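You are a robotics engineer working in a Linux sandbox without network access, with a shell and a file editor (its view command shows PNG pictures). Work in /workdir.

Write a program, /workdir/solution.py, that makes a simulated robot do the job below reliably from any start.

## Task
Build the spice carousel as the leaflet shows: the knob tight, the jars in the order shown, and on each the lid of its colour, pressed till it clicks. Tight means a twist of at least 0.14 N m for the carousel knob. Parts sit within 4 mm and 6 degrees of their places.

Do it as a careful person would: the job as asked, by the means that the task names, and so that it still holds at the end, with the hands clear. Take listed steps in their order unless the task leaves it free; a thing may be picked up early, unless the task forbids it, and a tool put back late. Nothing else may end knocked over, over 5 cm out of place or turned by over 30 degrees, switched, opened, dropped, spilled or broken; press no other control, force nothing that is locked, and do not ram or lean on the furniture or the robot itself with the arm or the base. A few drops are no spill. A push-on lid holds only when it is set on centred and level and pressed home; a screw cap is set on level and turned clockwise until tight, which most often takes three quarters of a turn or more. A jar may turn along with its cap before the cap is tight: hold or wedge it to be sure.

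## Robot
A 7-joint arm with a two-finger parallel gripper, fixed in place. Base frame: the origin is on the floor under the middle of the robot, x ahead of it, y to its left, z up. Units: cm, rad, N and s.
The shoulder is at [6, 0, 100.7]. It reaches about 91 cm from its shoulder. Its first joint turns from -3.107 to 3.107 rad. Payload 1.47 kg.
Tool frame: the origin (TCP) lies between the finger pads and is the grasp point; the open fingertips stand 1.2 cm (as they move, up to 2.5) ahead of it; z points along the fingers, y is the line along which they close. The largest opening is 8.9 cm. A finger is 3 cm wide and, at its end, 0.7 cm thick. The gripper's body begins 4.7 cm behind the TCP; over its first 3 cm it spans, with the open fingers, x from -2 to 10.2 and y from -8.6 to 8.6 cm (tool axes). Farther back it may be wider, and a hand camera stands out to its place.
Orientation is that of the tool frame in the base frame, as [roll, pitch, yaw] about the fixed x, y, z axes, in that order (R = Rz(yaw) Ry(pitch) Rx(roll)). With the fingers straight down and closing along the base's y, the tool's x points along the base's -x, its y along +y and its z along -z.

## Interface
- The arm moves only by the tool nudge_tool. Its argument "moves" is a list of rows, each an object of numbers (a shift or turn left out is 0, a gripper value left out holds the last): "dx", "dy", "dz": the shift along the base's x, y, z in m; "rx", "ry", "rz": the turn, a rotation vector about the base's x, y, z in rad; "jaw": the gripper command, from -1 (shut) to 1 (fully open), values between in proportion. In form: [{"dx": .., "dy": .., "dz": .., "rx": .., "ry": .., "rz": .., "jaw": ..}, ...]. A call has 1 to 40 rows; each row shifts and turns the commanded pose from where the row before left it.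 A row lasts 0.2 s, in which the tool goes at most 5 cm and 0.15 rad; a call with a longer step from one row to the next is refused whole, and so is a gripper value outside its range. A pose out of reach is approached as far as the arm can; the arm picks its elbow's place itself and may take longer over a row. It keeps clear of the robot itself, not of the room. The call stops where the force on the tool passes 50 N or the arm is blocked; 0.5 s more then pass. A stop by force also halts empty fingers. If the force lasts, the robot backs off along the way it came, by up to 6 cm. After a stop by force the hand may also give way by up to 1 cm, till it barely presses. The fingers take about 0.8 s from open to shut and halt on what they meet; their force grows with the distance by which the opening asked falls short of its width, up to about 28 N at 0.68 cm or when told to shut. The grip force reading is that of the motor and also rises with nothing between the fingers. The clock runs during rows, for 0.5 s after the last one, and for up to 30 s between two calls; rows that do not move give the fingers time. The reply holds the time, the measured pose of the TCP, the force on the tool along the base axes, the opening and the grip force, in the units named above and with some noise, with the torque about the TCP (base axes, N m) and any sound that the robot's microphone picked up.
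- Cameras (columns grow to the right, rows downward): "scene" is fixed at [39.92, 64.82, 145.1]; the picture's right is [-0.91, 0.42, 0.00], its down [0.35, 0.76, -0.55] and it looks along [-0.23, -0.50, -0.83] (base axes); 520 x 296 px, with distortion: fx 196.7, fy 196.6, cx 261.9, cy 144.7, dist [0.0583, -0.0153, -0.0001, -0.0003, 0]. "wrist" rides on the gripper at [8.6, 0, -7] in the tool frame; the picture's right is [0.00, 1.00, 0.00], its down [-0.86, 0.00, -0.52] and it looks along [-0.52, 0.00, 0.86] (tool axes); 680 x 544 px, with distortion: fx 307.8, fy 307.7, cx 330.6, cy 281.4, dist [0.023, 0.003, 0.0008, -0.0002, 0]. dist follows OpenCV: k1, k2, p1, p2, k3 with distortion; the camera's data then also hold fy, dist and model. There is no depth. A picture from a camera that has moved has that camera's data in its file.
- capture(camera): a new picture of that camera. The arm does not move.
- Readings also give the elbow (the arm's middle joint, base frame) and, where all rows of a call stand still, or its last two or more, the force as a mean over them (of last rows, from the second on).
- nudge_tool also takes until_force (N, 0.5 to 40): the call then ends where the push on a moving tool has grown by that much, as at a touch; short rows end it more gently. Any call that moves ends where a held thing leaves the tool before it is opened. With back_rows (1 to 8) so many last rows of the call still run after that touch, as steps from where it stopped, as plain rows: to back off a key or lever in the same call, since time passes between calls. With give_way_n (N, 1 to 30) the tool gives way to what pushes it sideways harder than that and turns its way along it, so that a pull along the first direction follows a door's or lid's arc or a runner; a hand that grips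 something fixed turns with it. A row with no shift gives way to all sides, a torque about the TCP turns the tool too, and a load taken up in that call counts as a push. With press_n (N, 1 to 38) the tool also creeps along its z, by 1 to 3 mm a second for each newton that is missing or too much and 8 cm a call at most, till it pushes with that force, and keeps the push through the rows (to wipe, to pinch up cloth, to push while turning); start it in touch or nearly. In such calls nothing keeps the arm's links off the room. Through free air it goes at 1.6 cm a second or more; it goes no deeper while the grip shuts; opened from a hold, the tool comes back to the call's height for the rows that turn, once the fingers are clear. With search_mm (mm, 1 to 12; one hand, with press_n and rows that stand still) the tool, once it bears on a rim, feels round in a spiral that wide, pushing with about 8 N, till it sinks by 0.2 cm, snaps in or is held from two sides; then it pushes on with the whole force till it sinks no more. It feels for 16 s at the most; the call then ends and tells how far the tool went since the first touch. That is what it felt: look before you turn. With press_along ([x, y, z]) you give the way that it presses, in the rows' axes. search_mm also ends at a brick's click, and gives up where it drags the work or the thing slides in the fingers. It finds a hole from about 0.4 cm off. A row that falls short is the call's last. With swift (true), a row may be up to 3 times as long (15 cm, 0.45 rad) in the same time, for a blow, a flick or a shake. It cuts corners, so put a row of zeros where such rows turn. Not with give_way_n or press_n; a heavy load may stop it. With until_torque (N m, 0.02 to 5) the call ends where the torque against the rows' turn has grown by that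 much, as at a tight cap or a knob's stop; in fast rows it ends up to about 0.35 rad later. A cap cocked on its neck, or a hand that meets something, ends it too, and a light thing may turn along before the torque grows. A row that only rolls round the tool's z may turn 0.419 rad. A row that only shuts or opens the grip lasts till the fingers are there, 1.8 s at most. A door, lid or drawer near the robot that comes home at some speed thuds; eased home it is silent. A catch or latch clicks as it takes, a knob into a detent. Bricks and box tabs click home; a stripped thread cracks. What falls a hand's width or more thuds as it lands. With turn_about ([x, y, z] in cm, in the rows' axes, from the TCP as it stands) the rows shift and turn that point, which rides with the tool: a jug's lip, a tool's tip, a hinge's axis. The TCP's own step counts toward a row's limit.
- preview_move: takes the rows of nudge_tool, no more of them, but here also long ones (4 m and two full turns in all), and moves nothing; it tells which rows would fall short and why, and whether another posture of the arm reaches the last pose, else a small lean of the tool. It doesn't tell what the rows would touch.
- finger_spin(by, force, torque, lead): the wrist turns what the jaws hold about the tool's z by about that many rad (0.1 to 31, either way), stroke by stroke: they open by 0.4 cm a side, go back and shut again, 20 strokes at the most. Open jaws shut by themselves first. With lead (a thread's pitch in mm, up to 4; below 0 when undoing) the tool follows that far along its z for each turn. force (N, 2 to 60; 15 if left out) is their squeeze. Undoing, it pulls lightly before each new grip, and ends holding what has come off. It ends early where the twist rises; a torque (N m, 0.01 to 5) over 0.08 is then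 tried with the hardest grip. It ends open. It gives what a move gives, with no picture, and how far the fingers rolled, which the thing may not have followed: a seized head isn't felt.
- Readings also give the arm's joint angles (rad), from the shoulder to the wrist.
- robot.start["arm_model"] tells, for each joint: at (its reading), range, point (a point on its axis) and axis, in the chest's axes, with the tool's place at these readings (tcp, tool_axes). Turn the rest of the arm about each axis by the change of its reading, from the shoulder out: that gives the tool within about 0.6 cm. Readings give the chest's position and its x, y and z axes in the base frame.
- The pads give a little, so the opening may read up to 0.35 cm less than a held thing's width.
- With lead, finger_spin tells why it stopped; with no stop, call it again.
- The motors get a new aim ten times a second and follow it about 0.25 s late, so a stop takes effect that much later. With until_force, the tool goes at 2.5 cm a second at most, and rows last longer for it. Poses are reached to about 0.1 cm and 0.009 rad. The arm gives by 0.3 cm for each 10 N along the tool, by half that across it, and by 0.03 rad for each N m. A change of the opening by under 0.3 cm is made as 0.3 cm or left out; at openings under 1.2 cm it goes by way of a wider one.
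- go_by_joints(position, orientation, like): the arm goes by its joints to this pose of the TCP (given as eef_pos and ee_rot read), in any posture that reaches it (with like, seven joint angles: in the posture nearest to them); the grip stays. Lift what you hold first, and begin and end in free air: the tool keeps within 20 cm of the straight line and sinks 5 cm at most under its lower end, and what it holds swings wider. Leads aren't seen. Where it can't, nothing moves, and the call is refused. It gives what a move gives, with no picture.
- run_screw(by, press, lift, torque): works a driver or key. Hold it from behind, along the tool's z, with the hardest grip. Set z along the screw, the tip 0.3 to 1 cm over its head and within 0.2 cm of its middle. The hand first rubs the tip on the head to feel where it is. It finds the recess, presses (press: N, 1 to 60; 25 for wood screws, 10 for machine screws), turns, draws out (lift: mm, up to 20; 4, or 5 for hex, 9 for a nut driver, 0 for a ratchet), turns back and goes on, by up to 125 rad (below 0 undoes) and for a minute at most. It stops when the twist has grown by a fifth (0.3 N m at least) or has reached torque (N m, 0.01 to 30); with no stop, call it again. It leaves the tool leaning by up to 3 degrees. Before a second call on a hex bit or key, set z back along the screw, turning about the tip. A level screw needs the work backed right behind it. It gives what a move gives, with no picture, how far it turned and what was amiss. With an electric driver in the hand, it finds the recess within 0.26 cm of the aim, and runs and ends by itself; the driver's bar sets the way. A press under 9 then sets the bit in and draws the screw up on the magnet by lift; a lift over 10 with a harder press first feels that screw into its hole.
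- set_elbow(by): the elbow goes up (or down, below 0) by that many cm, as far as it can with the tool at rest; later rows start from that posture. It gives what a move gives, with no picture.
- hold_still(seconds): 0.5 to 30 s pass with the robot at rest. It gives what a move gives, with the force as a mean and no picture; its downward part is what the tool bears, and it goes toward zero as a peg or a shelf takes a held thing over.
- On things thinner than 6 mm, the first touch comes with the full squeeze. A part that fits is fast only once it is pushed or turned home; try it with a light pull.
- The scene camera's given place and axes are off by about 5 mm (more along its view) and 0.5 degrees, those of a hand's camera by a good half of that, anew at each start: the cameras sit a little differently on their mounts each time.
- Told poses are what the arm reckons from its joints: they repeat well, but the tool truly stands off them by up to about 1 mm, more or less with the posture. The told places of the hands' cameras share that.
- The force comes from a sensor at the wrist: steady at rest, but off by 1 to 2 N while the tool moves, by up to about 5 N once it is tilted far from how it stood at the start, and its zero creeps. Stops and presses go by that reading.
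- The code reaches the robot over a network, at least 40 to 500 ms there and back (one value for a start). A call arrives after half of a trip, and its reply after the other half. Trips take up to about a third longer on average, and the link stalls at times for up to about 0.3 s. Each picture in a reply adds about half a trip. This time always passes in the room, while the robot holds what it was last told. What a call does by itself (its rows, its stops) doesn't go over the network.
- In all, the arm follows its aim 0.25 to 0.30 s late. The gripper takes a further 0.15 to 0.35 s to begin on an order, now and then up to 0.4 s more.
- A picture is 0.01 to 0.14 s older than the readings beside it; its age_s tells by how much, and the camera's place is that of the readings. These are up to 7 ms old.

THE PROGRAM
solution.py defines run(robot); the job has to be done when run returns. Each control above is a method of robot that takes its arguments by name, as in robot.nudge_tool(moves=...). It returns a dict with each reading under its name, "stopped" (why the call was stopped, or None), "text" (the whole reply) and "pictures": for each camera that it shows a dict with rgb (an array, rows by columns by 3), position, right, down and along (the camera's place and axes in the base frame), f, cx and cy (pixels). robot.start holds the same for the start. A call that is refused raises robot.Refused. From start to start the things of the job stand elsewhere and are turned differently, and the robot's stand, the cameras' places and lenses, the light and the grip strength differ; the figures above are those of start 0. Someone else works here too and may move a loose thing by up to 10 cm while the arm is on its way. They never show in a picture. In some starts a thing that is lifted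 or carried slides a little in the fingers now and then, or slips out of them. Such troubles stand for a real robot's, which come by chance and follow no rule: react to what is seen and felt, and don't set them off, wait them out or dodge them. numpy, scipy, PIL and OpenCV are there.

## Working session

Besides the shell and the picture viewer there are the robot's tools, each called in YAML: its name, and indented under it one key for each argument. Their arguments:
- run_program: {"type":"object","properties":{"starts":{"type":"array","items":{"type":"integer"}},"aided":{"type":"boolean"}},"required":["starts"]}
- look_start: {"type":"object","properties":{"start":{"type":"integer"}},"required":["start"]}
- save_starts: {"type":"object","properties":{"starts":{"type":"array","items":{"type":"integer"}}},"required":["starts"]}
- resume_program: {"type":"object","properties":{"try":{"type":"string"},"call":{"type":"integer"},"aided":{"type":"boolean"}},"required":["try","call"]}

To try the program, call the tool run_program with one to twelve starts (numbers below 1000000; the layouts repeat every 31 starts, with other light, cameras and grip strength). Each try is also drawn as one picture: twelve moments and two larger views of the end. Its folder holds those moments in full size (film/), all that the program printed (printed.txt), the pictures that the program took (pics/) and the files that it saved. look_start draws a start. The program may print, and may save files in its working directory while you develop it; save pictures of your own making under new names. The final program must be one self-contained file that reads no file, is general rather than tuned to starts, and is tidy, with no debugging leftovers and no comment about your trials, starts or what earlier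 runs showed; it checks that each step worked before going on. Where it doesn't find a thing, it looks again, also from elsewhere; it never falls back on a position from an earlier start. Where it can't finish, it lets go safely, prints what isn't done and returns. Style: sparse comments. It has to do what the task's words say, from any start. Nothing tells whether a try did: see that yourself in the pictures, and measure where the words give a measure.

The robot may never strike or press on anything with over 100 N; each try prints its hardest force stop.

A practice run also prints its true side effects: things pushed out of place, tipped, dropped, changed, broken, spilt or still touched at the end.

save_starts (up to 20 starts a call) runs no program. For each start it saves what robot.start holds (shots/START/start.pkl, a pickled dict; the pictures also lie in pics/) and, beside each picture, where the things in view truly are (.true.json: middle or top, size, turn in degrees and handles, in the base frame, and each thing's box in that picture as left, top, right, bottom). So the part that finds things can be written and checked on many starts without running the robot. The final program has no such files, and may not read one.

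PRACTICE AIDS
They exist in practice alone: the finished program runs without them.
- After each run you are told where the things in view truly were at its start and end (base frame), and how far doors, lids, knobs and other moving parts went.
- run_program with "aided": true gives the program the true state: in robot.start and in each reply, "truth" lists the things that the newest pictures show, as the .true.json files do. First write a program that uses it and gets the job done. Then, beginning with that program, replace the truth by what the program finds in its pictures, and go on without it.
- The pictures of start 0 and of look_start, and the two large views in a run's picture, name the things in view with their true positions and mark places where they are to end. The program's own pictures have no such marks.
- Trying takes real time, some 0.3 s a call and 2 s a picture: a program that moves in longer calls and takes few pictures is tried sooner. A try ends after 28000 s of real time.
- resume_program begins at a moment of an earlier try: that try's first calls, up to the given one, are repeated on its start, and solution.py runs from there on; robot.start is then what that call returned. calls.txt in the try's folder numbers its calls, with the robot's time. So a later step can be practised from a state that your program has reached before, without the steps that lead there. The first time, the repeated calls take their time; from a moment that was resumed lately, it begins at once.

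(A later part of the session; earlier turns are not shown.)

```bash
cd /workdir; ls; cat mk.sh; wc -l src/*; cat src/a_model.py src/b_see.py
```

```text
__pycache__
mk.sh
pics
runs
shots
solution.py
src
start0
tmp
#!/bin/bash
cd /workdir
if [ "$1" = final ]; then cat src/[a-e]_*.py | grep -v '#DEV' > solution.py; else cat src/[a-e]_*.py src/z_dev.py > solution.py; fi
python -m py_compile solution.py && wc -l solution.py
  235 src/a_model.py
  194 src/b_see.py
  265 src/c_find.py
  227 src/d_arm.py
  677 src/e_job.py
   31 src/z_dev.py
 1629 total
"""Builds the spice carousel that the leaflet shows. Lengths are in cm, angles in rad."""
import functools

import cv2
import numpy as np
from scipy.optimize import linear_sum_assignment
from scipy.spatial.transform import Rotation

TABLE = 74.0
UP = np.array([0.0, 0.0, 1.0])
SHOULDER = np.array([6.0, 0.0, 100.7])
UPPER_ARM, FOREARM, WRIST_OFFSET, HAND_LENGTH = 29.77, 35.12, 7.6, 24.68
OPEN = 8.89
MAX_STRETCH, MAX_ROLL, MAX_BASE_DISTANCE = 64.3, 2.7, 68.6
HEADINGS = np.arange(48) * np.pi / 24
TILTS = np.arange(-14, 11) * 0.05
# Tilts from which a quarter turn of the hand leads to another tilt that clears the table.
TIPPING = np.array([-1.12, -1.04, -0.96, 0.45, 0.53, 0.61])
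# Views of the table: the camera's heading from straight outward, the hand's tilt and its height.
SURVEYS = (
    ((-0.5, 0.0, 45), (-1.57, -0.15, 38), (np.pi, -0.25, 42), (1.57, -0.15, 38)),
    ((0.6, 0.0, 40), (2.4, -0.1, 32), (-2.4, -0.1, 32), (-0.9, 0.05, 34)),
)

# Every part is a body of revolution: (radius, height) corners from its foot up.
PROFILES = {
    'base': [(6.9, 0), (7.0, 0.2), (7.0, 1.5), (6.75, 1.8), (0.5, 1.8), (0.5, 13.5), (0.38, 13.5), (0.38, 14.7)],
    'turntable': [(9.1, 0), (9.1, 0.8), (1.4, 0.8), (1.4, 4.0)],
    'ring': [(9.1, 0), (9.1, 0.6), (1.3, 0.6), (1.3, 3.0)],
    'sleeve': [(1.2, 0), (1.2, 4.6)],
    'knob': [(1.05, 0), (1.05, 1.1), (1.8, 1.7), (1.8, 2.85), (1.55, 3.2)],
    'jar': [(1.95, 0), (2.1, 0.2), (2.1, 5.3), (1.7, 5.8), (1.66, 7.0)],
    'lid': [(2.1, 0), (2.1, 1.55), (2.0, 1.7)],
}
# Circles that show even where they are no part of the outline.
CREASES = {
    'turntable': [(0.57, 4.0), (1.4, 4.0)],
    'ring': [(0.57, 3.0), (1.3, 3.0)],
    'sleeve': [(0.57, 4.6), (1.2, 4.6)],
    'jar': [(1.66, 7.0), (1.7, 5.8), (2.1, 1.55)],
}
# The circles by which a part is first picked out from above.
TOPS = {
    'base': [(6.92, 1.6)],
    'turntable': [(9.1, 0.6)],
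    'ring': [(9.1, 0.5)],
    'sleeve': [(0.57, 4.6), (1.2, 4.6)],
    'knob': [(1.8, 2.3)],
    'jar': [(1.66, 7.0)],
    'lid': [(2.08, 1.5)],
}
LARGE = ('base', 'turntable', 'ring')
HOLE_RADIUS, HOLE_CIRCLE = 2.25, 5.9
# Height of each part's foot in the finished carousel.
SEATS = {'base': 0.0, 'turntable': 1.8, 'ring': 5.8, 'sleeve': 8.8, 'knob': 13.5, 'jar': 2.6, 'lid': 8.4}
POST_TOP = 14.7
# Height of the foot at which a part first meets its seat's rim, and at which it rests before being fastened.
ENTRIES = {'turntable': 14.7, 'ring': 14.7, 'sleeve': 14.7, 'knob': 14.7, 'jar': 6.4, 'lid': 9.6}
RESTS = {**SEATS, 'knob': 14.25, 'lid': 8.6}
# Radius at the grip, least height of the fingertips over the foot, and handiest tilt.
GRIPS = {
    'turntable': (1.4, 1.15, -0.55), 'ring': (1.3, 0.9, -0.45), 'sleeve': (1.2, 2.0, 0.0),
    'knob': (1.8, 1.4, 0.0), 'jar': (1.7, 5.85, 0.0), 'lid': (2.1, 0.3, 0.0),
}
# How much wider than a part the fingers open on the table and in the carousel.
WIDE, NARROW = 1.6, 0.7
ATTEMPTS = 6
KNOB_TORQUE, KNOB_LEAD, KNOB_LEAST_TURN = 0.2, 1.25, 25
COLOURS = ('red', 'orange', 'yellow', 'green', 'blue', 'black')
SHADES = {
    'red': (1.3, 0.45, 0.43), 'orange': (1.7, 0.85, 0.4), 'yellow': (1.5, 1.17, 0.33), 'green': (0.5, 0.9, 0.5),
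    'blue': (0.5, 0.72, 1.3), 'black': (0.4, 0.4, 0.4), 'bamboo': (1.5, 1.15, 0.72),
}
# Where a part's colour is read: radii and heights.
SWATCHES = {
    'base': ([3, 5], [1.8]), 'turntable': ([5.9], [0.8]), 'ring': ([2.8, 8.6], [0.6]), 'sleeve': ([0.2], [4.6]),
    'knob': ([0.5, 1.1], [3.2]), 'jar': ([2.1], [1.9, 2.4, 4.1, 4.6]), 'lid': ([0.6, 1.3], [1.7]),
}
SHEET_WIDTH, SHEET_HEIGHT, SHEET_LEAN = 42.0, 29.7, 0.455


class Trouble(Exception):
    """A step went wrong in a way that a fresh look and another attempt may mend."""


def turn(axis, angle):
    return Rotation.from_rotvec(np.multiply.outer(angle, np.asarray(axis, float))).as_matrix()


def flat(angle):
    return np.stack([np.cos(angle), np.sin(angle), np.zeros_like(angle)], -1)


def wrap(angle):
    return (angle + np.pi) % (2 * np.pi) - np.pi


def norm(v):
    return np.linalg.norm(v, axis=-1)


def apart(a, b):
    return norm((a - b)[..., :2])


def direction(v):
    return np.arctan2(v[..., 1], v[..., 0])


def azimuth(p):
    return direction(p - SHOULDER)


def steps(half, step):
    count = int(round(half / step))
    return np.arange(-count, count + 1) * step


def grid(*axes):
    return np.stack(np.meshgrid(*axes, indexing='ij'), -1).reshape(-1, len(axes))


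class Part:
    def __init__(self, kind, foot, axes=None, colour=None):
        self.kind, self.colour = kind, colour
        self.foot = np.array(foot, float)
        self.axes = np.eye(3) if axes is None else axes
        self.profile = np.array(PROFILES[kind], float)
        self.radius, self.height = self.profile.max(0)
        self.name = f'{colour} {kind}' if colour else kind
        self.shade = colour or ('black' if kind in ('base', 'sleeve') else 'bamboo')
        self.axis = self.axes[:, 2]
        self.middle = self.foot + self.axis * self.height / 2
        self.upright, self.lying = self.axis[2] > 0.7, abs(self.axis[2]) <= 0.7
        self.extent = np.hypot(self.radius, self.lying * self.height / 2)

    def at(self, foot, axes=None):
        return Part(self.kind, foot, self.axes if axes is None else axes, self.colour)

    def moved(self, x, y, spin):
        """The part shifted level and turned about the vertical through its middle."""
        spin = turn(UP, spin)
        return self.at(self.middle + [x, y, 0] + spin @ (self.foot - self.middle), spin @ self.axes)

    def resting(self, spot):
        """The part at rest on this spot of the table, in the posture nearest to its present one."""
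        axis = self.axis * ([1, 1, 0] if self.lying else UP)
        axes = Rotation.align_vectors([axis], [self.axis])[0].as_matrix() @ self.axes
        middle = np.r_[spot[:2], TABLE + (self.radius if self.lying else self.height / 2)]
        return self.at(middle - axes[:, 2] * self.height / 2, axes)

    def local(self, points):
        return (points - self.foot) @ self.axes

    def holes(self):
        return self.foot + HOLE_CIRCLE * flat(np.arange(6) * np.pi / 3) @ self.axes.T

    def drums(self):
        """The part as a stack of cylinders (radius, bottom, top)."""
        return [(min(a[0], b[0]), a[1], b[1]) for a, b in zip(self.profile, self.profile[1:]) if b[1] > a[1]]

    def columns(self):
        """Upright cylinders (place, radius, top) that stand in for the part as an obstacle."""
        if self.upright:
            return [(self.foot, radius, self.foot[2] + top) for radius, _, top in self.drums()]
        reach = max(self.height / 2 - self.radius / 2, 0)
        top = self.middle[2] + (self.radius if self.lying else self.height / 2)
        return [(self.middle + share * reach * self.axis, self.radius, top) for share in (-1, 0, 1)]

    def hides(self, points, eye):
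        start = self.local(points)
        ray = self.local(eye) - start
        rise = np.where(np.abs(ray[:, 2]) < 1e-6, 1e-6, ray[:, 2])
        nearest = -(start[:, :2] * ray[:, :2]).sum(1) / np.maximum((ray[:, :2] ** 2).sum(1), 1e-9)
        hidden = np.zeros(len(points), bool)
        for radius, bottom, top in self.drums():
            ends = np.sort([(bottom + 0.03 - start[:, 2]) / rise, (top - 0.03 - start[:, 2]) / rise], 0).clip(0, 1)
            closest = start + ray * nearest.clip(*ends)[:, None]
            hidden |= (ends[1] > ends[0]) & (norm(closest[:, :2]) < radius - 0.04)
        return hidden

    def outline(self, eye):
        """Points and directions, in the part's own frame, of the edges that face the eye."""
        eye = self.local(eye)
        chain = np.vstack([[0, 0], self.profile, [0, self.height]])
        runs = np.diff(chain, axis=0)
        normals = np.c_[runs[:, 1], -runs[:, 0]]
        points, directions = [], []

        def circle(radius, height, centre=0, between=None):
            angles = np.linspace(0, 2 * np.pi, int(24 + 12 * radius), endpoint=False)
            if between is not None:
                sight = np.c_[flat(angles) @ eye - radius, np.full(len(angles), eye[2] - height)]
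                angles = angles[(sight @ between[0] > 0) != (sight @ between[1] > 0)]
            points.append(centre + radius * flat(angles) + height * UP)
            directions.append(flat(angles + np.pi / 2))

        creases = CREASES.get(self.kind, [])
        for radius, height in creases:
            circle(radius, height)
        if self.kind == 'ring':
            for angle in np.arange(6) * np.pi / 3:
                circle(HOLE_RADIUS, self.profile[1, 1], HOLE_CIRCLE * flat(angle))
        for i, (radius, height) in enumerate(self.profile):
            if (radius, height) not in creases and runs[i + 1] @ normals[i] < 0:
                circle(radius, height, between=normals[i:i + 2])
            run, normal = runs[i + 1], normals[i + 1]
            if run[1] < 0.3:
                continue
            cosine = (radius - normal[1] / normal[0] * (eye[2] - height)) / max(norm(eye[:2]), 1e-6)
            if abs(cosine) < 0.9:
                for side in (-1, 1):
                    outward = flat(np.arctan2(eye[1], eye[0]) + side * np.arccos(cosine))
                    line = run[0] * outward + run[1] * UP
                    shares = np.linspace(0.15, 0.85, min(int(1 + 2 * norm(line)), 10))
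                    points.append(radius * outward + height * UP + shares[:, None] * line)
                    directions.append(np.tile(line / norm(line), (len(shares), 1)))
        return np.vstack(points), np.vstack(directions)


def fingertip(width):
    """How far the fingertips stand ahead of the TCP at this opening."""
    return np.sqrt(5.5 ** 2 - (3.547 - (OPEN - width) / 2) ** 2) - 3.004


def hand_boxes(width):
    """Fingers and gripper body as (x, y, z) ranges in the tool frame."""
    tip, half = fingertip(width), width / 2
    finger = [((half, half + 0.8), (tip - 1.7, tip)),
              ((half, half + 1.35), (tip - 4.4, tip - 1.7)),
              ((0.6 * half, half + 2.5), (tip - 5.4, tip - 4.4)),
              ((0.4 * half, half + 3.5), (tip - 6.1, tip - 5.4)),
              ((0, min(half + 4.6, 8.6)), (-8.0, tip - 6.1))]
    boxes = [((-1.5, 1.5), (side * y[0], side * y[1]), z) for side in (-1, 1) for y, z in finger]
    return boxes + [((-2.1, 2.1), (-5.2, 5.2), (-8.3, -4.7))]


def edge_field(image, softness):
    """Per pixel, the doubled direction of its edge as a vector, of length near 1 on the crest of a sharp edge."""
    sharp = cv2.GaussianBlur(image, (0, 0), 0.8) - 0.7 * cv2.GaussianBlur(image, (0, 0), 4)
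    gx, gy = (cv2.Sobel(sharp, cv2.CV_32F, *order, scale=0.125) for order in ((1, 0), (0, 1)))
    power = (gx * gx + gy * gy).sum(2)
    scale = 0.5 * power + 0.5 * cv2.dilate(power, np.ones((5, 5))) + softness ** 2
    return np.dstack([(gx * gx - gy * gy).sum(2) / scale, 2 * (gx * gy).sum(2) / scale])


def sample(image, pixels):
    spots = pixels.astype(np.float32).reshape(-1, 2)
    padded = np.vstack([spots, np.zeros((-len(spots) % 1024, 2), np.float32)]).reshape(-1, 1024, 2)
    if not len(padded):
        return np.zeros(pixels.shape[:-1] + image.shape[2:], np.float32)
    values = cv2.remap(image, padded, None, cv2.INTER_LINEAR)
    return values.reshape(-1, *image.shape[2:])[:len(spots)].reshape(pixels.shape[:-1] + image.shape[2:])


class View:
    """One picture, with the means to compare parts against it."""

    def __init__(self, picture, mount=np.zeros(6), hand=None):
        rgb = picture['rgb'].astype(np.float32)
        self.image = rgb / np.median(rgb)
        self.smooth = cv2.GaussianBlur(self.image, (0, 0), 0.7)
        grain = np.median(norm(np.diff(self.smooth, axis=0)))
        self.softness = max(0.012, 1.5 * grain)
        self.field = edge_field(self.image, self.softness)
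        self.focal = np.array([picture['f'], picture.get('fy', picture['f'])])
        self.centre = np.array([picture['cx'], picture['cy']])
        self.distortion = picture.get('dist', np.zeros(5))
        left, _, right = np.linalg.svd([picture['right'], picture['down'], picture['along']])
        self.told = np.array(picture['position'], float), left @ right
        self.remount(mount)
        self.grey = None
        self.clear = np.zeros(rgb.shape[:2], np.float32)
        self.clear[4:-4, 4:-4] = 1
        if hand is not None:
            position, axes, width = hand
            for box in hand_boxes(width):
                corners = self.project(position + grid(*box) @ axes.T).clip(-3000, 3000)
                hull = cv2.convexHull(corners.astype(np.int32))
                cv2.fillConvexPoly(self.clear, hull, 0)
                cv2.polylines(self.clear, [hull], True, 0, 8)

    def remount(self, mount):
        """Applies a correction of the camera's seat: a shift and a turn in its own axes."""
        position, axes = self.told
        self.eye = position + mount[:3] @ axes
        self.axes = Rotation.from_rotvec(mount[3:]).as_matrix() @ axes

    def project(self, points):
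        seen = (points - self.eye) @ self.axes.T
        depth = np.maximum(seen[..., 2], 0.3)
        x, y = seen[..., 0] / depth, seen[..., 1] / depth
        k1, k2, p1, p2, k3 = self.distortion
        r = np.minimum(x * x + y * y, 3)
        gain = 1 + r * (k1 + r * (k2 + r * k3))
        bent = [x * gain + 2 * p1 * x * y + p2 * (r + 2 * x * x), y * gain + p1 * (r + 2 * y * y) + 2 * p2 * x * y]
        return np.stack(bent, -1) * self.focal + self.centre

    def shows(self, points, others=()):
        shown = (sample(self.clear, self.project(points)) > 0.9) & ((points - self.eye) @ self.axes[2] > 1)
        for other in others:
            shown &= ~other.hides(points, self.eye)
        return shown

    def across(self, points, directions):
        """Pixels of edge points, and the unit normals of the edge there."""
        pixels = self.project(points)
        along = self.project(points + 0.05 * directions) - pixels
        return pixels, along[..., ::-1] * [1, -1] / np.maximum(norm(along), 1e-9)[..., None]

    def agreement(self, points, directions):
        pixels, normal = self.across(points, directions)
        field = sample(self.field, pixels)
        nx, ny = normal[..., 0], normal[..., 1]
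        return field[..., 0] * (nx * nx - ny * ny) + field[..., 1] * 2 * nx * ny

    def edges(self, part, others=()):
        """The visible share of the part's outline, in the part's frame."""
        points, directions = part.outline(self.eye)
        others = [part] + [other for other in others if other.name != part.name]
        shown = self.shows(part.foot + points @ part.axes.T, others)
        return points[shown], directions[shown]

    def nearest_edges(self, points, directions, reach):
        pixels, normal = self.across(points, directions)
        offsets = steps(reach + 1.5, 0.5)
        line = pixels[:, None] + offsets[:, None] * normal[:, None]
        aside = (normal[:, ::-1] * [1, -1])[:, None]
        values = sum(sample(self.smooth, line + shift * aside) for shift in (-1.2, 0, 1.2)) / 3
        slope, offsets = norm(values[:, 4:] - values[:, :-4]) / 2, offsets[2:-2]
        inner = slope[:, 1:-1]
        peaks = (inner >= slope[:, :-2]) & (inner > slope[:, 2:]) & (inner > self.softness)
        merit = peaks * np.sqrt(inner) * np.exp(-0.5 * (offsets[1:-1] / reach) ** 2)
        rows, best = np.arange(len(slope)), merit.argmax(1) + 1
        low, mid, high = (slope[rows, best + k] for k in (-1, 0, 1))
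        offset = offsets[best] + 0.25 * (high - low) / np.maximum(2 * mid - low - high, 1e-6)
        return peaks.any(1), pixels + offset[:, None] * normal, normal

    def on_plane(self, points):
        """The picture laid on a grid of points: colours, edge field and where it is valid."""
        pixels = self.project(points)
        image = sample(self.image, pixels)
        valid = cv2.erode(sample(self.clear, pixels) * ((points - self.eye) @ self.axes[2] > 1), np.ones((5, 5)))
        valid = valid.astype(np.float32)
        return image, edge_field(image, self.softness) * valid[..., None], valid


def match(views, part, others=()):
    """How well the part's outline lies on edges (1 at best), and how many of its points are in view."""
    scores = []
    for view in views:
        points, directions = view.edges(part, others)
        scores.append(view.agreement(part.foot + points @ part.axes.T, directions @ part.axes.T))
    scores = np.concatenate(scores)
    return scores.sum() / max(len(scores), 1), len(scores)


def best_pose(views, part, feet, axes, others=()):
    """Of many poses near the part's own, the index of the one whose outline fits best."""
    total = np.zeros(len(feet))
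    for view in views:
        points, directions = view.edges(part, others)
        points, directions = (rows[::1 + len(rows) // 150] @ np.swapaxes(axes, -1, -2) for rows in (points, directions))
        total += view.agreement(feet[:, None] + points, directions).sum(-1)
    return total.argmax()


def fit(views, build, spread, others=(), reaches=(4, 2.5, 1.5), start=None):
    """Finds the numbers x, of about the given spread, at which the outlines of the parts build(x) lie on edges."""
    spread = np.asarray(spread, float)
    x = np.zeros(len(spread)) if start is None else np.array(start, float)
    for reach in reaches:
        parts, found = build(x), []
        for view in views:
            outlines = [view.edges(part, list(others) + parts) for part in parts]
            owner = np.repeat(np.arange(len(parts)), [len(points) for points, _ in outlines])
            points = np.vstack([points for points, _ in outlines])
            placed = np.vstack([part.foot + p @ part.axes.T for part, (p, _) in zip(parts, outlines)])
            directions = np.vstack([d @ part.axes.T for part, (_, d) in zip(parts, outlines)])
            good, pixels, normals = view.nearest_edges(placed, directions, reach)
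            found.append((view, owner[good], points[good], pixels[good], normals[good]))

        def misses(y):
            posed = build(y)
            feet, axes = np.array([p.foot for p in posed]), np.array([p.axes for p in posed])
            return np.concatenate([
                ((view.project(feet[own] + np.einsum('nij,nj->ni', axes[own], points)) - pixels) * normals).sum(1)
                for view, own, points, pixels, normals in found])

        miss = misses(x)
        slopes = np.stack([(misses(x + 0.01 * nudge) - miss) / 0.01 for nudge in np.diag(spread)], 1)
        step = np.zeros(len(x))
        for _ in range(8):
            weighted = slopes.T / (1 + ((miss + slopes @ step) / (0.3 * reach)) ** 2)
            step = -np.linalg.solve(weighted @ slopes + np.eye(len(x)), weighted @ miss + x / spread)
        x = x + step * spread
    build(x)
    return x


def plane_grid(middle, half, step, first=(1, 0, 0), second=(0, 1, 0)):
    along = steps(half, step)
    return middle + along[None, :, None] * np.array(first) + along[:, None, None] * np.array(second)


def circle_map(views, plane, circles):
    """For each point of the grid, how clearly the views show these circles (radius, height) about it."""
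    step = norm(plane[0, 1] - plane[0, 0])
    total = weight = 0
    for height in {height for _, height in circles}:
        laid = [view.on_plane(plane + height * UP) for view in views]
        field, valid = sum(layer[1] for layer in laid), sum(layer[2] for layer in laid)
        for radius in [radius for radius, level in circles if level == height]:
            x, y = np.meshgrid(*[steps(radius + 3 * step, step)] * 2)
            band = np.exp(-0.5 * ((np.hypot(x, y) - radius) / (0.7 * step)) ** 2)
            band, angle = band / band.sum(), 2 * np.arctan2(y, x)
            for channel, wave in enumerate((np.cos(angle), np.sin(angle))):
                total = total + cv2.filter2D(field[..., channel], -1, band * wave, borderType=cv2.BORDER_CONSTANT)
            weight = weight + cv2.filter2D(valid, -1, band, borderType=cv2.BORDER_CONSTANT)
    return total / (weight + 0.4 * len(circles))


def peaks(scores, plane, count, spacing):
    scores, found = scores.copy(), []
    for _ in range(count):
        index = np.unravel_index(scores.argmax(), scores.shape)
        found.append(plane[index])
        scores[norm(plane - plane[index]) < spacing] = -1
    return found
```

```bash
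cd /workdir; cat src/c_find.py src/d_arm.py
```

```text
def tint(rgb):
    """Colour without brightness, as two opponent numbers."""
    r, g, b = np.moveaxis(np.log(rgb + 0.15 * np.mean(rgb, -1, keepdims=True) + 1e-6), -1, 0)
    return np.stack([r - g, (r + g) / 2 - b], -1)


def colour_cost(rgb, name):
    """How unlike the named colour this one is; the grey of the table is (1, 1, 1)."""
    seen, known = tint(rgb), tint(np.array(SHADES[name]))
    cost = norm(seen / (norm(seen)[..., None] + 0.25) - known / (norm(known) + 0.25))
    return cost + (name == 'black') * np.maximum(rgb.mean(-1) - 0.65, 0)


def find_discs(views):
    """The middle between the two bamboo discs, and how sure the less clear one is."""
    plane = plane_grid(np.array([45.0, 20.0, TABLE]), 75, 0.45)
    warmth = seen = 0
    for view in views:
        image, _, valid = view.on_plane(plane)
        warmth = warmth + valid * (tint(image)[..., 1] - np.median(tint(view.image)[..., 1]) > 0.25)
        seen = seen + valid
    warmth = cv2.blur(warmth / (seen + 0.1), (27, 27))
    scores = circle_map(views, plane, TOPS['turntable']) * np.minimum(2.5 * warmth, 1)
    discs = np.array(peaks(scores, plane, 2, 17))
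    sure = np.array([scores[apart(plane, disc) < 0.1].max() for disc in discs])
    return (discs.mean(0) if sure[1] > 0.2 else discs[0]), sure


class Table:
    """The free area of the table top: a wall on its left, a low cabinet on its right, the leaflet behind."""

    def __init__(self, views, middle):
        step = 0.2
        offsets = steps(64, step)
        laid = [view.on_plane(plane_grid(middle, 64, step)) for view in views]
        lengthwise, crosswise = np.abs(offsets + 5) < 22, np.abs(offsets) < 25

        def turned(image, angle):
            centre = (len(image) - 1) / 2
            spin = cv2.getRotationMatrix2D((centre, centre), np.degrees(angle), 1)
            return cv2.warpAffine(image, spin, image.shape[:2])

        def crossing(field, angle):
            return turned(field, angle) @ np.array([np.cos(2 * angle), np.sin(2 * angle)], np.float32)

        def straightness(angle):
            edges = crossing(joint, angle)
            return (edges[:, lengthwise].mean(1).clip(max=0) ** 4).sum() + (edges[crosswise].mean(0).clip(0) ** 4).sum()

        joint = sum(field for _, field, _ in laid)
        angle = max(azimuth(middle) + steps(0.75, 0.008), key=straightness)
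        self.origin, self.axes = middle, turn(UP, angle)

        # Only a line that lies on the table top is in the same place in every view.
        sides = []
        for _, field, valid in laid:
            seen = turned(valid, angle)[:, lengthwise].mean(1)
            line = -crossing(field, angle)[:, lengthwise].mean(1) / (seen + 0.1)
            sides.append(np.where(seen > 0.35, np.convolve(line, [0.2] * 5, 'same'), np.inf))
        sides = np.sort(sides, 0)
        sides = np.where(np.isfinite(sides[1]), sides[0], 0)
        self.left, self.right = (offsets[(sides * (side * offsets > 22)).argmax()] for side in (1, -1))
        edges = crossing(joint, angle)
        self.front = offsets[(edges[crosswise].mean(0) * (offsets < -12) * (offsets > -48)).argmax()]

        weight = sum(valid for _, _, valid in laid) + 1e-3
        light = turned(sum(image.min(2) * valid for image, _, valid in laid) / weight, angle)
        light = np.log(light + 0.1)
        rise = np.clip(np.roll(light, -3, 1) - np.roll(light, 3, 1), 0, 0.3) * edges.clip(0, 1)
        rise = cv2.blur(cv2.dilate(rise, np.ones((1, 5))), (3, int(SHEET_WIDTH / step)))
        rise[:, offsets < 0] = rise[(offsets > self.left) | (offsets < self.right)] = 0
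        row, column = np.unravel_index(rise.argmax(), rise.shape)
        self.back, self.sheet = offsets[column], offsets[row]

    def local(self, points):
        return (points - self.origin) @ self.axes

    def room(self, points):
        """How far inside the free area these points lie."""
        ahead, aside, _ = np.moveaxis(self.local(points), -1, 0)
        sheet = np.maximum(self.back - ahead, np.abs(aside - self.sheet) - SHEET_WIDTH / 2)
        return np.min([self.left - aside, aside - self.right, ahead - self.front, self.back + 18 - ahead, sheet], 0)

    def clearance(self, points):
        ahead, aside, height = np.moveaxis(self.local(points), -1, 0)
        sheet = np.max([(self.back - ahead) * np.cos(SHEET_LEAN) + height * np.sin(SHEET_LEAN),
                        np.abs(aside - self.sheet) - SHEET_WIDTH / 2,
                        height - SHEET_HEIGHT * np.cos(SHEET_LEAN)], 0)
        cabinet = np.maximum(aside - self.right + 1.5, height - 12)
        return np.min([self.left - aside, cabinet, sheet - 0.9], 0)

    def sheet_plane(self, step):
        upward = self.axes @ [np.sin(SHEET_LEAN), 0, np.cos(SHEET_LEAN)]
        middle = self.origin + self.axes @ [self.back, self.sheet, 0] + upward * SHEET_HEIGHT / 2
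        return plane_grid(middle, SHEET_WIDTH / 2 + 1, step, -self.axes[:, 1], upward)


def table_grey(view, table):
    if view.grey is None:
        spots = table.origin + grid(steps(40, 2), steps(45, 2), [0]) @ table.axes.T
        spots = spots[(table.room(spots) > 1) & view.shows(spots)]
        colours = sample(view.smooth, view.project(spots)) if len(spots) > 20 else view.smooth.reshape(-1, 3)
        warmth = tint(colours)[:, 1]
        view.grey = np.median(colours[warmth < np.percentile(warmth, 20) + 0.15], 0)
    return view.grey


def colour_of(views, part, table, others):
    """The colour of a jar's label, the sleeve's bore or any other part's top, against the grey of the table."""
    around = flat(np.linspace(0, 2 * np.pi, 36, endpoint=False))
    radii, heights = SWATCHES[part.kind]
    spots = np.vstack([radius * around + height * UP for radius, height in grid(radii, heights)])
    outward = spots * [1, 1, 0] / part.radius if part.kind == 'jar' else np.tile(UP, (len(spots), 1))
    spots, outward, colours = part.foot + spots @ part.axes.T, outward @ part.axes.T, []
    if not part.upright and part.kind != 'jar':
        spots, outward = part.middle + 0.6 * around, UP
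    others = [other for other in others if other.name != part.name]
    for view in views:
        sight = view.eye - spots
        shown = ((outward * sight).sum(1) / norm(sight) > 0.2) & view.shows(spots, others)
        colours.append(sample(view.smooth, view.project(spots[shown])) / table_grey(view, table))
    colours = np.vstack(colours)
    if len(colours) < 8:
        return None
    return np.median(colours[np.argsort(colours.min(1))[:len(colours) * 2 // 3]], 0)


def off_colour(rgb, part):
    return 0.3 if rgb is None else colour_cost(rgb, part.shade)


def read_order(views, table):
    """The colours on the leaflet's view from above, clockwise, or None if it cannot be read."""
    plane = table.sheet_plane(0.08)
    right, upward = (d / norm(d) for d in (plane[0, 1] - plane[0, 0], plane[1, 0] - plane[0, 0]))
    angles = -np.arange(60) * np.pi / 30
    around = np.cos(angles)[:, None] * right + np.sin(angles)[:, None] * upward
    readings = []
    for view in views:
        scores = sum(circle_map([view], plane, [(radius, 0)]) for radius in (3.45, 3.55)) / 2
        for middle in peaks(scores, plane, 3, 2):
            if not view.shows(middle + 3.2 * around).all():
                continue
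            paper = np.median(sample(view.smooth, view.project(middle + 4.0 * around)), 0)
            colours = sample(view.smooth, view.project(middle + 2.25 * around)) / paper
            costs = np.stack([colour_cost(colours, name) for name in COLOURS], 1)
            costs = sum(np.roll(costs, shift, 0) for shift in (-1, 0, 1)) / 3
            for phase in range(10):
                dots, names = linear_sum_assignment(costs[phase::10])
                order = [COLOURS[name] for name in names]
                readings.append((costs[phase::10][dots, names].mean(), order))
    cost, order = min(readings, default=(1, None))
    return order if cost < 0.2 else None


def find_near(views, part, others=(), half=0.8):
    """Looks for the part close to where it was; gives it with its match and the number of points seen."""
    shifts = grid(*[steps(half, max(0.06, half / 14))] * 2, [0])
    swing = np.pi / 6 if part.kind == 'ring' else 0.2 * part.lying
    for _ in range(2 if swing else 1):
        part = part.at(part.foot + shifts[best_pose(views, part, part.foot + shifts, part.axes, others)])
        if swing:
            turned = [part.moved(0, 0, spin) for spin in steps(swing, 0.015)]
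            feet, axes = np.array([p.foot for p in turned]), np.array([p.axes for p in turned])
            part = turned[best_pose(views, part, feet, axes, others)]
    part = part.moved(*fit(views, lambda x: [part.moved(*x)], (0.5, 0.5, 0.1 if swing else 1e-4), others))
    return (part, *match(views, part, others))


def find_standing(views, table, wanted, known):
    """Finds those of the wanted parts that stand on the table clear of the known ones."""
    plane = plane_grid(table.origin - 5 * table.axes[:, 0], 58, 0.16)
    room, found = table.room(plane), []
    for kinds in (LARGE, ('jar',), ('lid', 'knob', 'sleeve')):
        group, spots, others = [part for part in wanted if part.kind in kinds], [], known + found
        for kind in sorted({part.kind for part in group}):
            scores = circle_map(views, plane, TOPS[kind])
            radius = Part(kind, UP).radius
            scores[room < radius - 3] = -1
            for other in others:
                scores[apart(plane, other.foot) < other.radius + radius - 0.8] = -1
            for foot in peaks(scores, plane, sum(part.kind == kind for part in group) + (2 if radius > 5 else 7), 2):
                part, score, count = find_near(views, Part(kind, foot), others, 0.3)
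                if count > 20 and score > 0.17:
                    spots.append((part, score, colour_of(views, part, table, others)))
        if not spots:
            continue
        merit = np.array([[(score - 0.6 * off_colour(rgb, sought) + 0.1).clip(0) * (part.kind == sought.kind)
                           for sought in group] for part, score, rgb in spots])
        left, rows = merit.copy(), []
        while left.max() > 0.15:
            row, column = np.unravel_index(left.argmax(), left.shape)
            rows.append(row)
            part = spots[row][0]
            left[[apart(part.foot, spot.foot) < part.radius + spot.radius - 0.8 for spot, _, _ in spots]] = 0
            left[:, column] = 0
        for row, column in zip(*linear_sum_assignment(-merit[rows])):
            part = spots[rows[row]][0]
            if merit[rows[row], column] > 0:
                found.append(group[column].at(part.foot, part.axes))
    return found


def strange_spots(views, table, shade, known, count):
    """Places on the table that have this shade and that the known parts do not account for."""
    plane = plane_grid(table.origin, 58, 0.5)
    total = weight = 0
    for view in views:
        rays = (view.eye - plane) / (view.eye[2] - TABLE)
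        ground = plane - 1.5 * rays
        valid = (table.room(plane) > 0) & (table.room(ground) > -1)
        for height in (5, 10, 15, 20, 25):
            valid &= table.clearance(ground + height * rays) > 0
        valid[valid] = view.shows(ground[valid], known)
        valid = cv2.erode(valid.astype(np.float32), np.ones((3, 3)))
        rgb = sample(view.smooth, view.project(ground)) / table_grey(view, table)
        if shade == 'black':
            light = rgb.mean(-1)
            like = (0.75 - light * cv2.blur(valid, (25, 25)) / (cv2.blur(light * valid, (25, 25)) + 1e-4)).clip(0)
        else:
            like = (0.5 - colour_cost(rgb, shade)).clip(0)
        total, weight = total + cv2.blur(valid * like, (5, 5)), weight + cv2.blur(valid, (5, 5))
    if DEBUG is not None: DEBUG.append(total / (weight + 0.5))  #DEV
    return peaks(total / (weight + 0.5), plane, count, 3.5)


def postures(views, part, spot, others):
    """The best fits of the part near this spot: upright, upside down and lying on its side."""
    turns = [turn(UP, angle) @ turn((0, 1, 0), np.pi / 2) for angle in HEADINGS]
    shifts, lying = grid(*[steps(2, 0.2)] * 2, [0]), []
    for axes in turns:
        guess = part.at(spot, axes).resting(spot)
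        guess = guess.at(guess.foot + shifts[best_pose(views, guess, guess.foot + shifts, guess.axes, others)])
        lying.append((match(views, guess, others)[0], guess))
    guesses = [(guess, 0.4) for _, guess in sorted(lying, key=lambda option: -option[0])[:3]]
    guesses += [(part.at(spot, turn((0, 1, 0), angle)).resting(spot), 2) for angle in (0, np.pi)]
    return [find_near(views, guess, others, half) for guess, half in guesses]


def find_fallen(views, table, part, known, hints):
    """Finds a small part that may have fallen over, at one of the hinted places or elsewhere; None if it is not seen."""
    options = []
    for spot in hints + strange_spots(views, table, part.shade, known, 6 if part.shade == 'black' else 3):
        for guess, score, count in postures(views, part, spot, known):
            free = all(apart(guess.middle, other.middle) > other.radius + 0.8 for other in known)
            if free and count > 20 and score > 0.2:
                off = off_colour(colour_of(views, guess, table, known), part)
                options.append((score - 0.6 * off, guess))
                log('  option', guess.name, guess.middle, guess.axis, score, count, off)  #DEV
    merit, best = max(options, key=lambda option: option[0], default=(0, None))
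    return best if merit > 0.1 else None


def calibrate(views, parts):
    """Fits the hand camera's seat together with the places of all parts."""
    def build(x):
        for view in views:
            view.remount(x[:6])
        return [part.at(part.foot + [*x[7 + 2 * i:9 + 2 * i], 0], turn(UP, x[6] * (part.kind == 'ring')) @ part.axes)
                for i, part in enumerate(parts)]
    x = fit(views, build, [0.3] * 3 + [0.006] * 3 + [0.05] + [0.4] * 2 * len(parts), reaches=(5, 3.5, 2.5, 1.5, 1.5))
    return x[:6], build(x)
DEBUG=None  #DEV


def attitude(heading, tilt):
    """Tool axes with the camera looking toward the heading; a tilt below 0 raises the camera's side."""
    return turn(UP, heading) @ turn((0, -1, 0), tilt) @ np.diag([-1.0, 1.0, -1.0])


def stretch(position, axes):
    """Distance from the shoulder to the wrist joint at this tool pose."""
    along = axes[..., 2]
    offset = SHOULDER - (position - HAND_LENGTH * along)
    depth = (offset * along).sum(-1)
    return np.hypot(depth, np.sqrt(np.maximum((offset ** 2).sum(-1) - depth ** 2, 0)) - WRIST_OFFSET)


def bearing(position, heading, tilt):
    return azimuth(position - HAND_LENGTH * np.sin(tilt)[..., None] * flat(heading))


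def roll(position, heading, tilt):
    """About what the last joint reads at this pose."""
    return wrap(bearing(position, heading, tilt) - heading - np.pi)


def forearm(position, axes):
    """Two points inside the forearm, and how far the hand is bent away from its line (0 is singular)."""
    along = axes[..., 2]
    end = position - HAND_LENGTH * along
    way = azimuth(end)
    side = flat(way + np.pi / 2)
    offset = np.cross(along, side)
    wrist = end - WRIST_OFFSET * offset / norm(offset)[..., None]
    span = norm(wrist - SHOULDER)
    opening = np.arccos(np.clip((span ** 2 + FOREARM ** 2 - UPPER_ARM ** 2) / (2 * FOREARM * span), -1, 1))
    pitch = (np.arcsin((wrist[..., 2] - SHOULDER[2]) / span) - opening - 0.22)[..., None]
    line = np.cos(pitch) * flat(way) + np.sin(pitch) * UP
    bend = (along * np.cross(side, line)).sum(-1) + np.abs((along * side).sum(-1))
    return np.stack([wrist, wrist - 9 * line], -2), bend


def within_reach(position, heading, tilt):
    axes = attitude(heading, tilt)
    inner = apart(position - HAND_LENGTH * axes[..., 2], SHOULDER)
    rolled = np.abs(roll(position, heading, tilt)) + 0.5 * max(abs(tilt) - 0.3, 0)
    return (stretch(position, axes) < MAX_STRETCH) & (inner > 19) & (rolled < MAX_ROLL)


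def leaned(position, axes):
    """These tool axes, leaned outward no more than is needed to reach the position."""
    options = turn(flat(azimuth(position) - np.pi / 2), np.arange(0, 0.9, 0.01)) @ axes
    return options[np.maximum(stretch(position, options), MAX_STRETCH).argmin()]


class Arm:
    """Moves the tool between poses given as position, heading and tilt."""

    def __init__(self, robot):
        self.robot, self.heard = robot, ''
        self.take(robot.start)
        self.resync()
        self.read_attitude()

    def take(self, reply):
        self.reply, self.width, self.joints = reply, reply['width'], reply['joint angles']
        self.position = np.array(reply['eef_pos'], float)
        self.axes = Rotation.from_euler('xyz', reply['ee_rot']).as_matrix()
        self.heard += str(reply.get('heard') or '')
        self.stopped = reply.get('stopped')
        self.short = any('reach' in key for key in reply)
        logreply(self)  #DEV

    def call(self, control, **arguments):
        try:
            self.take(control(**arguments))
        except self.robot.Refused as refusal:
            self.resync()
            raise Trouble(f'a call was refused: {refusal}') from refusal

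    def resync(self):
        self.aim = self.position, self.axes

    def read_attitude(self):
        self.heading = np.arctan2(-self.axes[0, 1], self.axes[1, 1])
        self.tilt = np.arctan2(-self.axes[2, 0], -self.axes[2, 2])

    def send(self, rows, **options):
        for first in range(0, len(rows), 40):
            self.call(self.robot.nudge_tool, moves=rows[first:first + 40], **options)
            if self.stopped or self.short:
                return

    def path(self, stops):
        """Poses along the way, each with the index of the stop it leads to; turns avoid the last joint's end."""
        position, heading, tilt = self.aim[0], self.heading, self.tilt
        rolled = self.joints[6]
        for index, (goal, new_heading, new_tilt) in enumerate(stops):
            turning = wrap(new_heading - heading)
            rolled += wrap(bearing(goal, new_heading, new_tilt) - bearing(position, heading, tilt)) - turning
            laps = np.round((rolled - roll(goal, new_heading, new_tilt)) / (2 * np.pi))
            if abs(turning) > 0.2 or apart(goal, position) > 3:
                turning, rolled = turning + 2 * np.pi * laps, rolled - 2 * np.pi * laps
            count = int(max(norm(goal - position) / 3.5, np.hypot(turning, new_tilt - tilt) / 0.12) + 0.999)
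            for share in np.linspace(0, 1, max(count, index == 0) + 1)[1:]:
                point = position + share * (goal - position)
                yield index, point, leaned(point, attitude(heading + share * turning, tilt + share * (new_tilt - tilt)))
            position, heading, tilt = goal, new_heading, new_tilt

    def miss(self, position, axes):
        return norm(self.position - position), Rotation.from_matrix(self.axes @ axes.T).magnitude()

    def follow(self, stops, opening=None, **options):
        """Goes through these poses; tells whether it got to the last one without being stopped."""
        for _ in range(3):
            rows, poses = [], list(self.path(stops))
            for _, position, axes in poses:
                step = np.r_[(position - self.aim[0]) / 100, Rotation.from_matrix(axes @ self.aim[1].T).as_rotvec()]
                count = int(max(norm(step[:3]) / 0.048, norm(step[3:]) / 0.145)) + 1
                rows += [dict(zip(('dx', 'dy', 'dz', 'rx', 'ry', 'rz'), (step / count).tolist()))] * count
                self.aim = position, axes
            if opening is not None:
                rows[0] = dict(rows[0], jaw=2 * min(opening / OPEN, 1) - 1)
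            self.send(rows, **options)
            _, self.heading, self.tilt = stops[-1]
            distance, angle = self.miss(*self.aim)
            if not (self.stopped or self.short) and distance < 0.35 and angle < 0.025:
                return True
            self.resync()
            if angle > 0.1:
                self.read_attitude()
            if self.stopped:
                return False
            stops = stops[min(poses, key=lambda pose: np.dot(self.miss(*pose[1:]), (1, 20)))[0]:]
            self.raise_elbow()
        raise Trouble('the arm does not reach its goal')

    def move(self, position, **options):
        return self.follow([(position, self.heading, self.tilt)], **options)

    def set_opening(self, width):
        self.send([{'jaw': 2 * min(width / OPEN, 1) - 1}])

    def press(self, force, rows=3, **options):
        self.send([{}] * rows, press_n=force, press_along=[0, 0, -1], **options)
        self.resync()

    def spin(self, **options):
        """Turns what is between the fingers; tells how far they rolled and whether the twist stopped them."""
        self.call(self.robot.finger_spin, **options)
        self.resync()
        self.read_attitude()
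        return abs(float(self.reply.get('fingers rolled', 0))), 'twist' in (self.stopped or '')

    def raise_elbow(self):
        """Brings an elbow that has swung aside back above the line from the shoulder to the wrist."""
        wrist = forearm(self.position, self.axes)[0][0]
        aside = (np.array(self.reply['elbow']) - SHOULDER) @ flat(azimuth(wrist) + np.pi / 2)
        if abs(aside) > 7:
            log('elbow', aside, self.reply['elbow'])  #DEV
            self.call(self.robot.set_elbow, by=40)
            log('elbow after', self.reply['elbow'], self.reply['text'][:150])  #DEV
            self.resync()


def grip_width(part):
    return 2 * (GRIPS[part.kind][0] if part.upright else part.radius)


def grip_position(part, heading, tilt):
    """Where the TCP stands to grip the part. A tipped part is taken so that it can be set down a quarter turn on."""
    axes, tip = attitude(heading, tilt), fingertip(grip_width(part))
    if part.upright:
        along = np.clip(1.4 * tilt, -0.8, 0.8)
        height = GRIPS[part.kind][1] + (1.5 - abs(along)) * abs(np.sin(tilt))
        return part.foot + height * UP - axes @ [along, 0, tip]
    below, beside = (part.radius, part.height / 2)[::1 if part.lying else -1]
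    down = min(below - 0.3 - 1.5 * abs(np.sin(tilt)), 0.9)
    ahead = np.sign(tilt) * min(beside - 0.3 - 1.5 * np.cos(tilt), 0.9) * (abs(tilt) > 0.3)
    return part.middle - down * UP + ahead * flat(heading) - axes @ [0, 0, tip]


def skin(boxes, spacing):
    points = []
    for box in boxes:
        cloud = grid(*[np.linspace(low, high, int(abs(high - low) / spacing) + 2) for low, high in box])
        points.append(cloud[((cloud == cloud.min(0)) | (cloud == cloud.max(0))).any(1)])
    return np.vstack(points)


@functools.cache
def hand_clouds(width):
    """Points on the fingers, and on the rest of the hand with its plug, camera and wrist, in the tool frame."""
    boxes = hand_boxes(width)
    fingers = [box for box in boxes if box[2][1] > fingertip(width) - 2]
    fittings = [((-5.1, -2), (-2, 2), (-12.5, -8.2)), ((7.3, 10.1), (-1.7, 1.7), (-9.7, -6.5)),
                ((3.5, 7.5), (-1, 1), (-12.5, -10))]
    around = flat(np.linspace(0, 2 * np.pi, 16, endpoint=False))
    wrist = [around * radii - depth * UP for depth, radii in (
        (10, [2.7, 5, 0]), (12.5, [3.2, 4.6, 0]), (15, 3.9), (17.5, 5), (20, 6), (23, 6.2), (26, 6.2), (29, 6.2),
        (32, 6.2))]
    return skin(fingers, 0.9), np.vstack([skin([box for box in boxes if box not in fingers] + fittings, 1.3), *wrist])


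def clearance(points, table, parts):
    """The least distance of each cloud of points from the room and from the parts, taken as solid down to the table."""
    least = table.clearance(points).min(-1)
    for part in parts:
        for place, radius, top in part.columns():
            low = (points[..., 2] < top + 7).any(0)
            gaps = np.maximum(apart(points[:, low], place) - radius, points[:, low, 2] - top)
            least = np.minimum(least, gaps.min(-1, initial=np.inf))
    return least


def hand_costs(positions, headings, tilt, lift, opening, table, parts):
    """How cramped each of these poses is, with a lift above it to be within reach; inf where it cannot be."""
    costs = np.full(len(headings), np.inf)
    good = within_reach(positions + lift * UP, headings, tilt)
    if good.any():
        positions, headings, axes = positions[good], headings[good], attitude(headings[good], tilt)
        fingers, body = (positions[:, None] + cloud @ np.swapaxes(axes, 1, 2) for cloud in hand_clouds(opening))
        bones, bend = forearm(positions, axes)
        close = [part for part in parts if apart(part.middle, positions[0]) < part.extent + 20 + 25 * abs(tilt)]
        near, far = clearance(fingers, table, close), clearance(body, table, close)
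        free = (near > 0) & (far > 0.3) & (body[..., 2].min(1) > TABLE + 0.6) & (clearance(bones, table, parts) > 6)
        cost = np.exp(-near / 0.35) + np.exp((0.4 - far) / 0.5) + 0.01 * roll(positions, headings, tilt) ** 2
        costs[good] = np.where(free & (bend > -0.2), cost + 0.3 * np.exp(-bend / 0.15), np.inf)
    return costs
```

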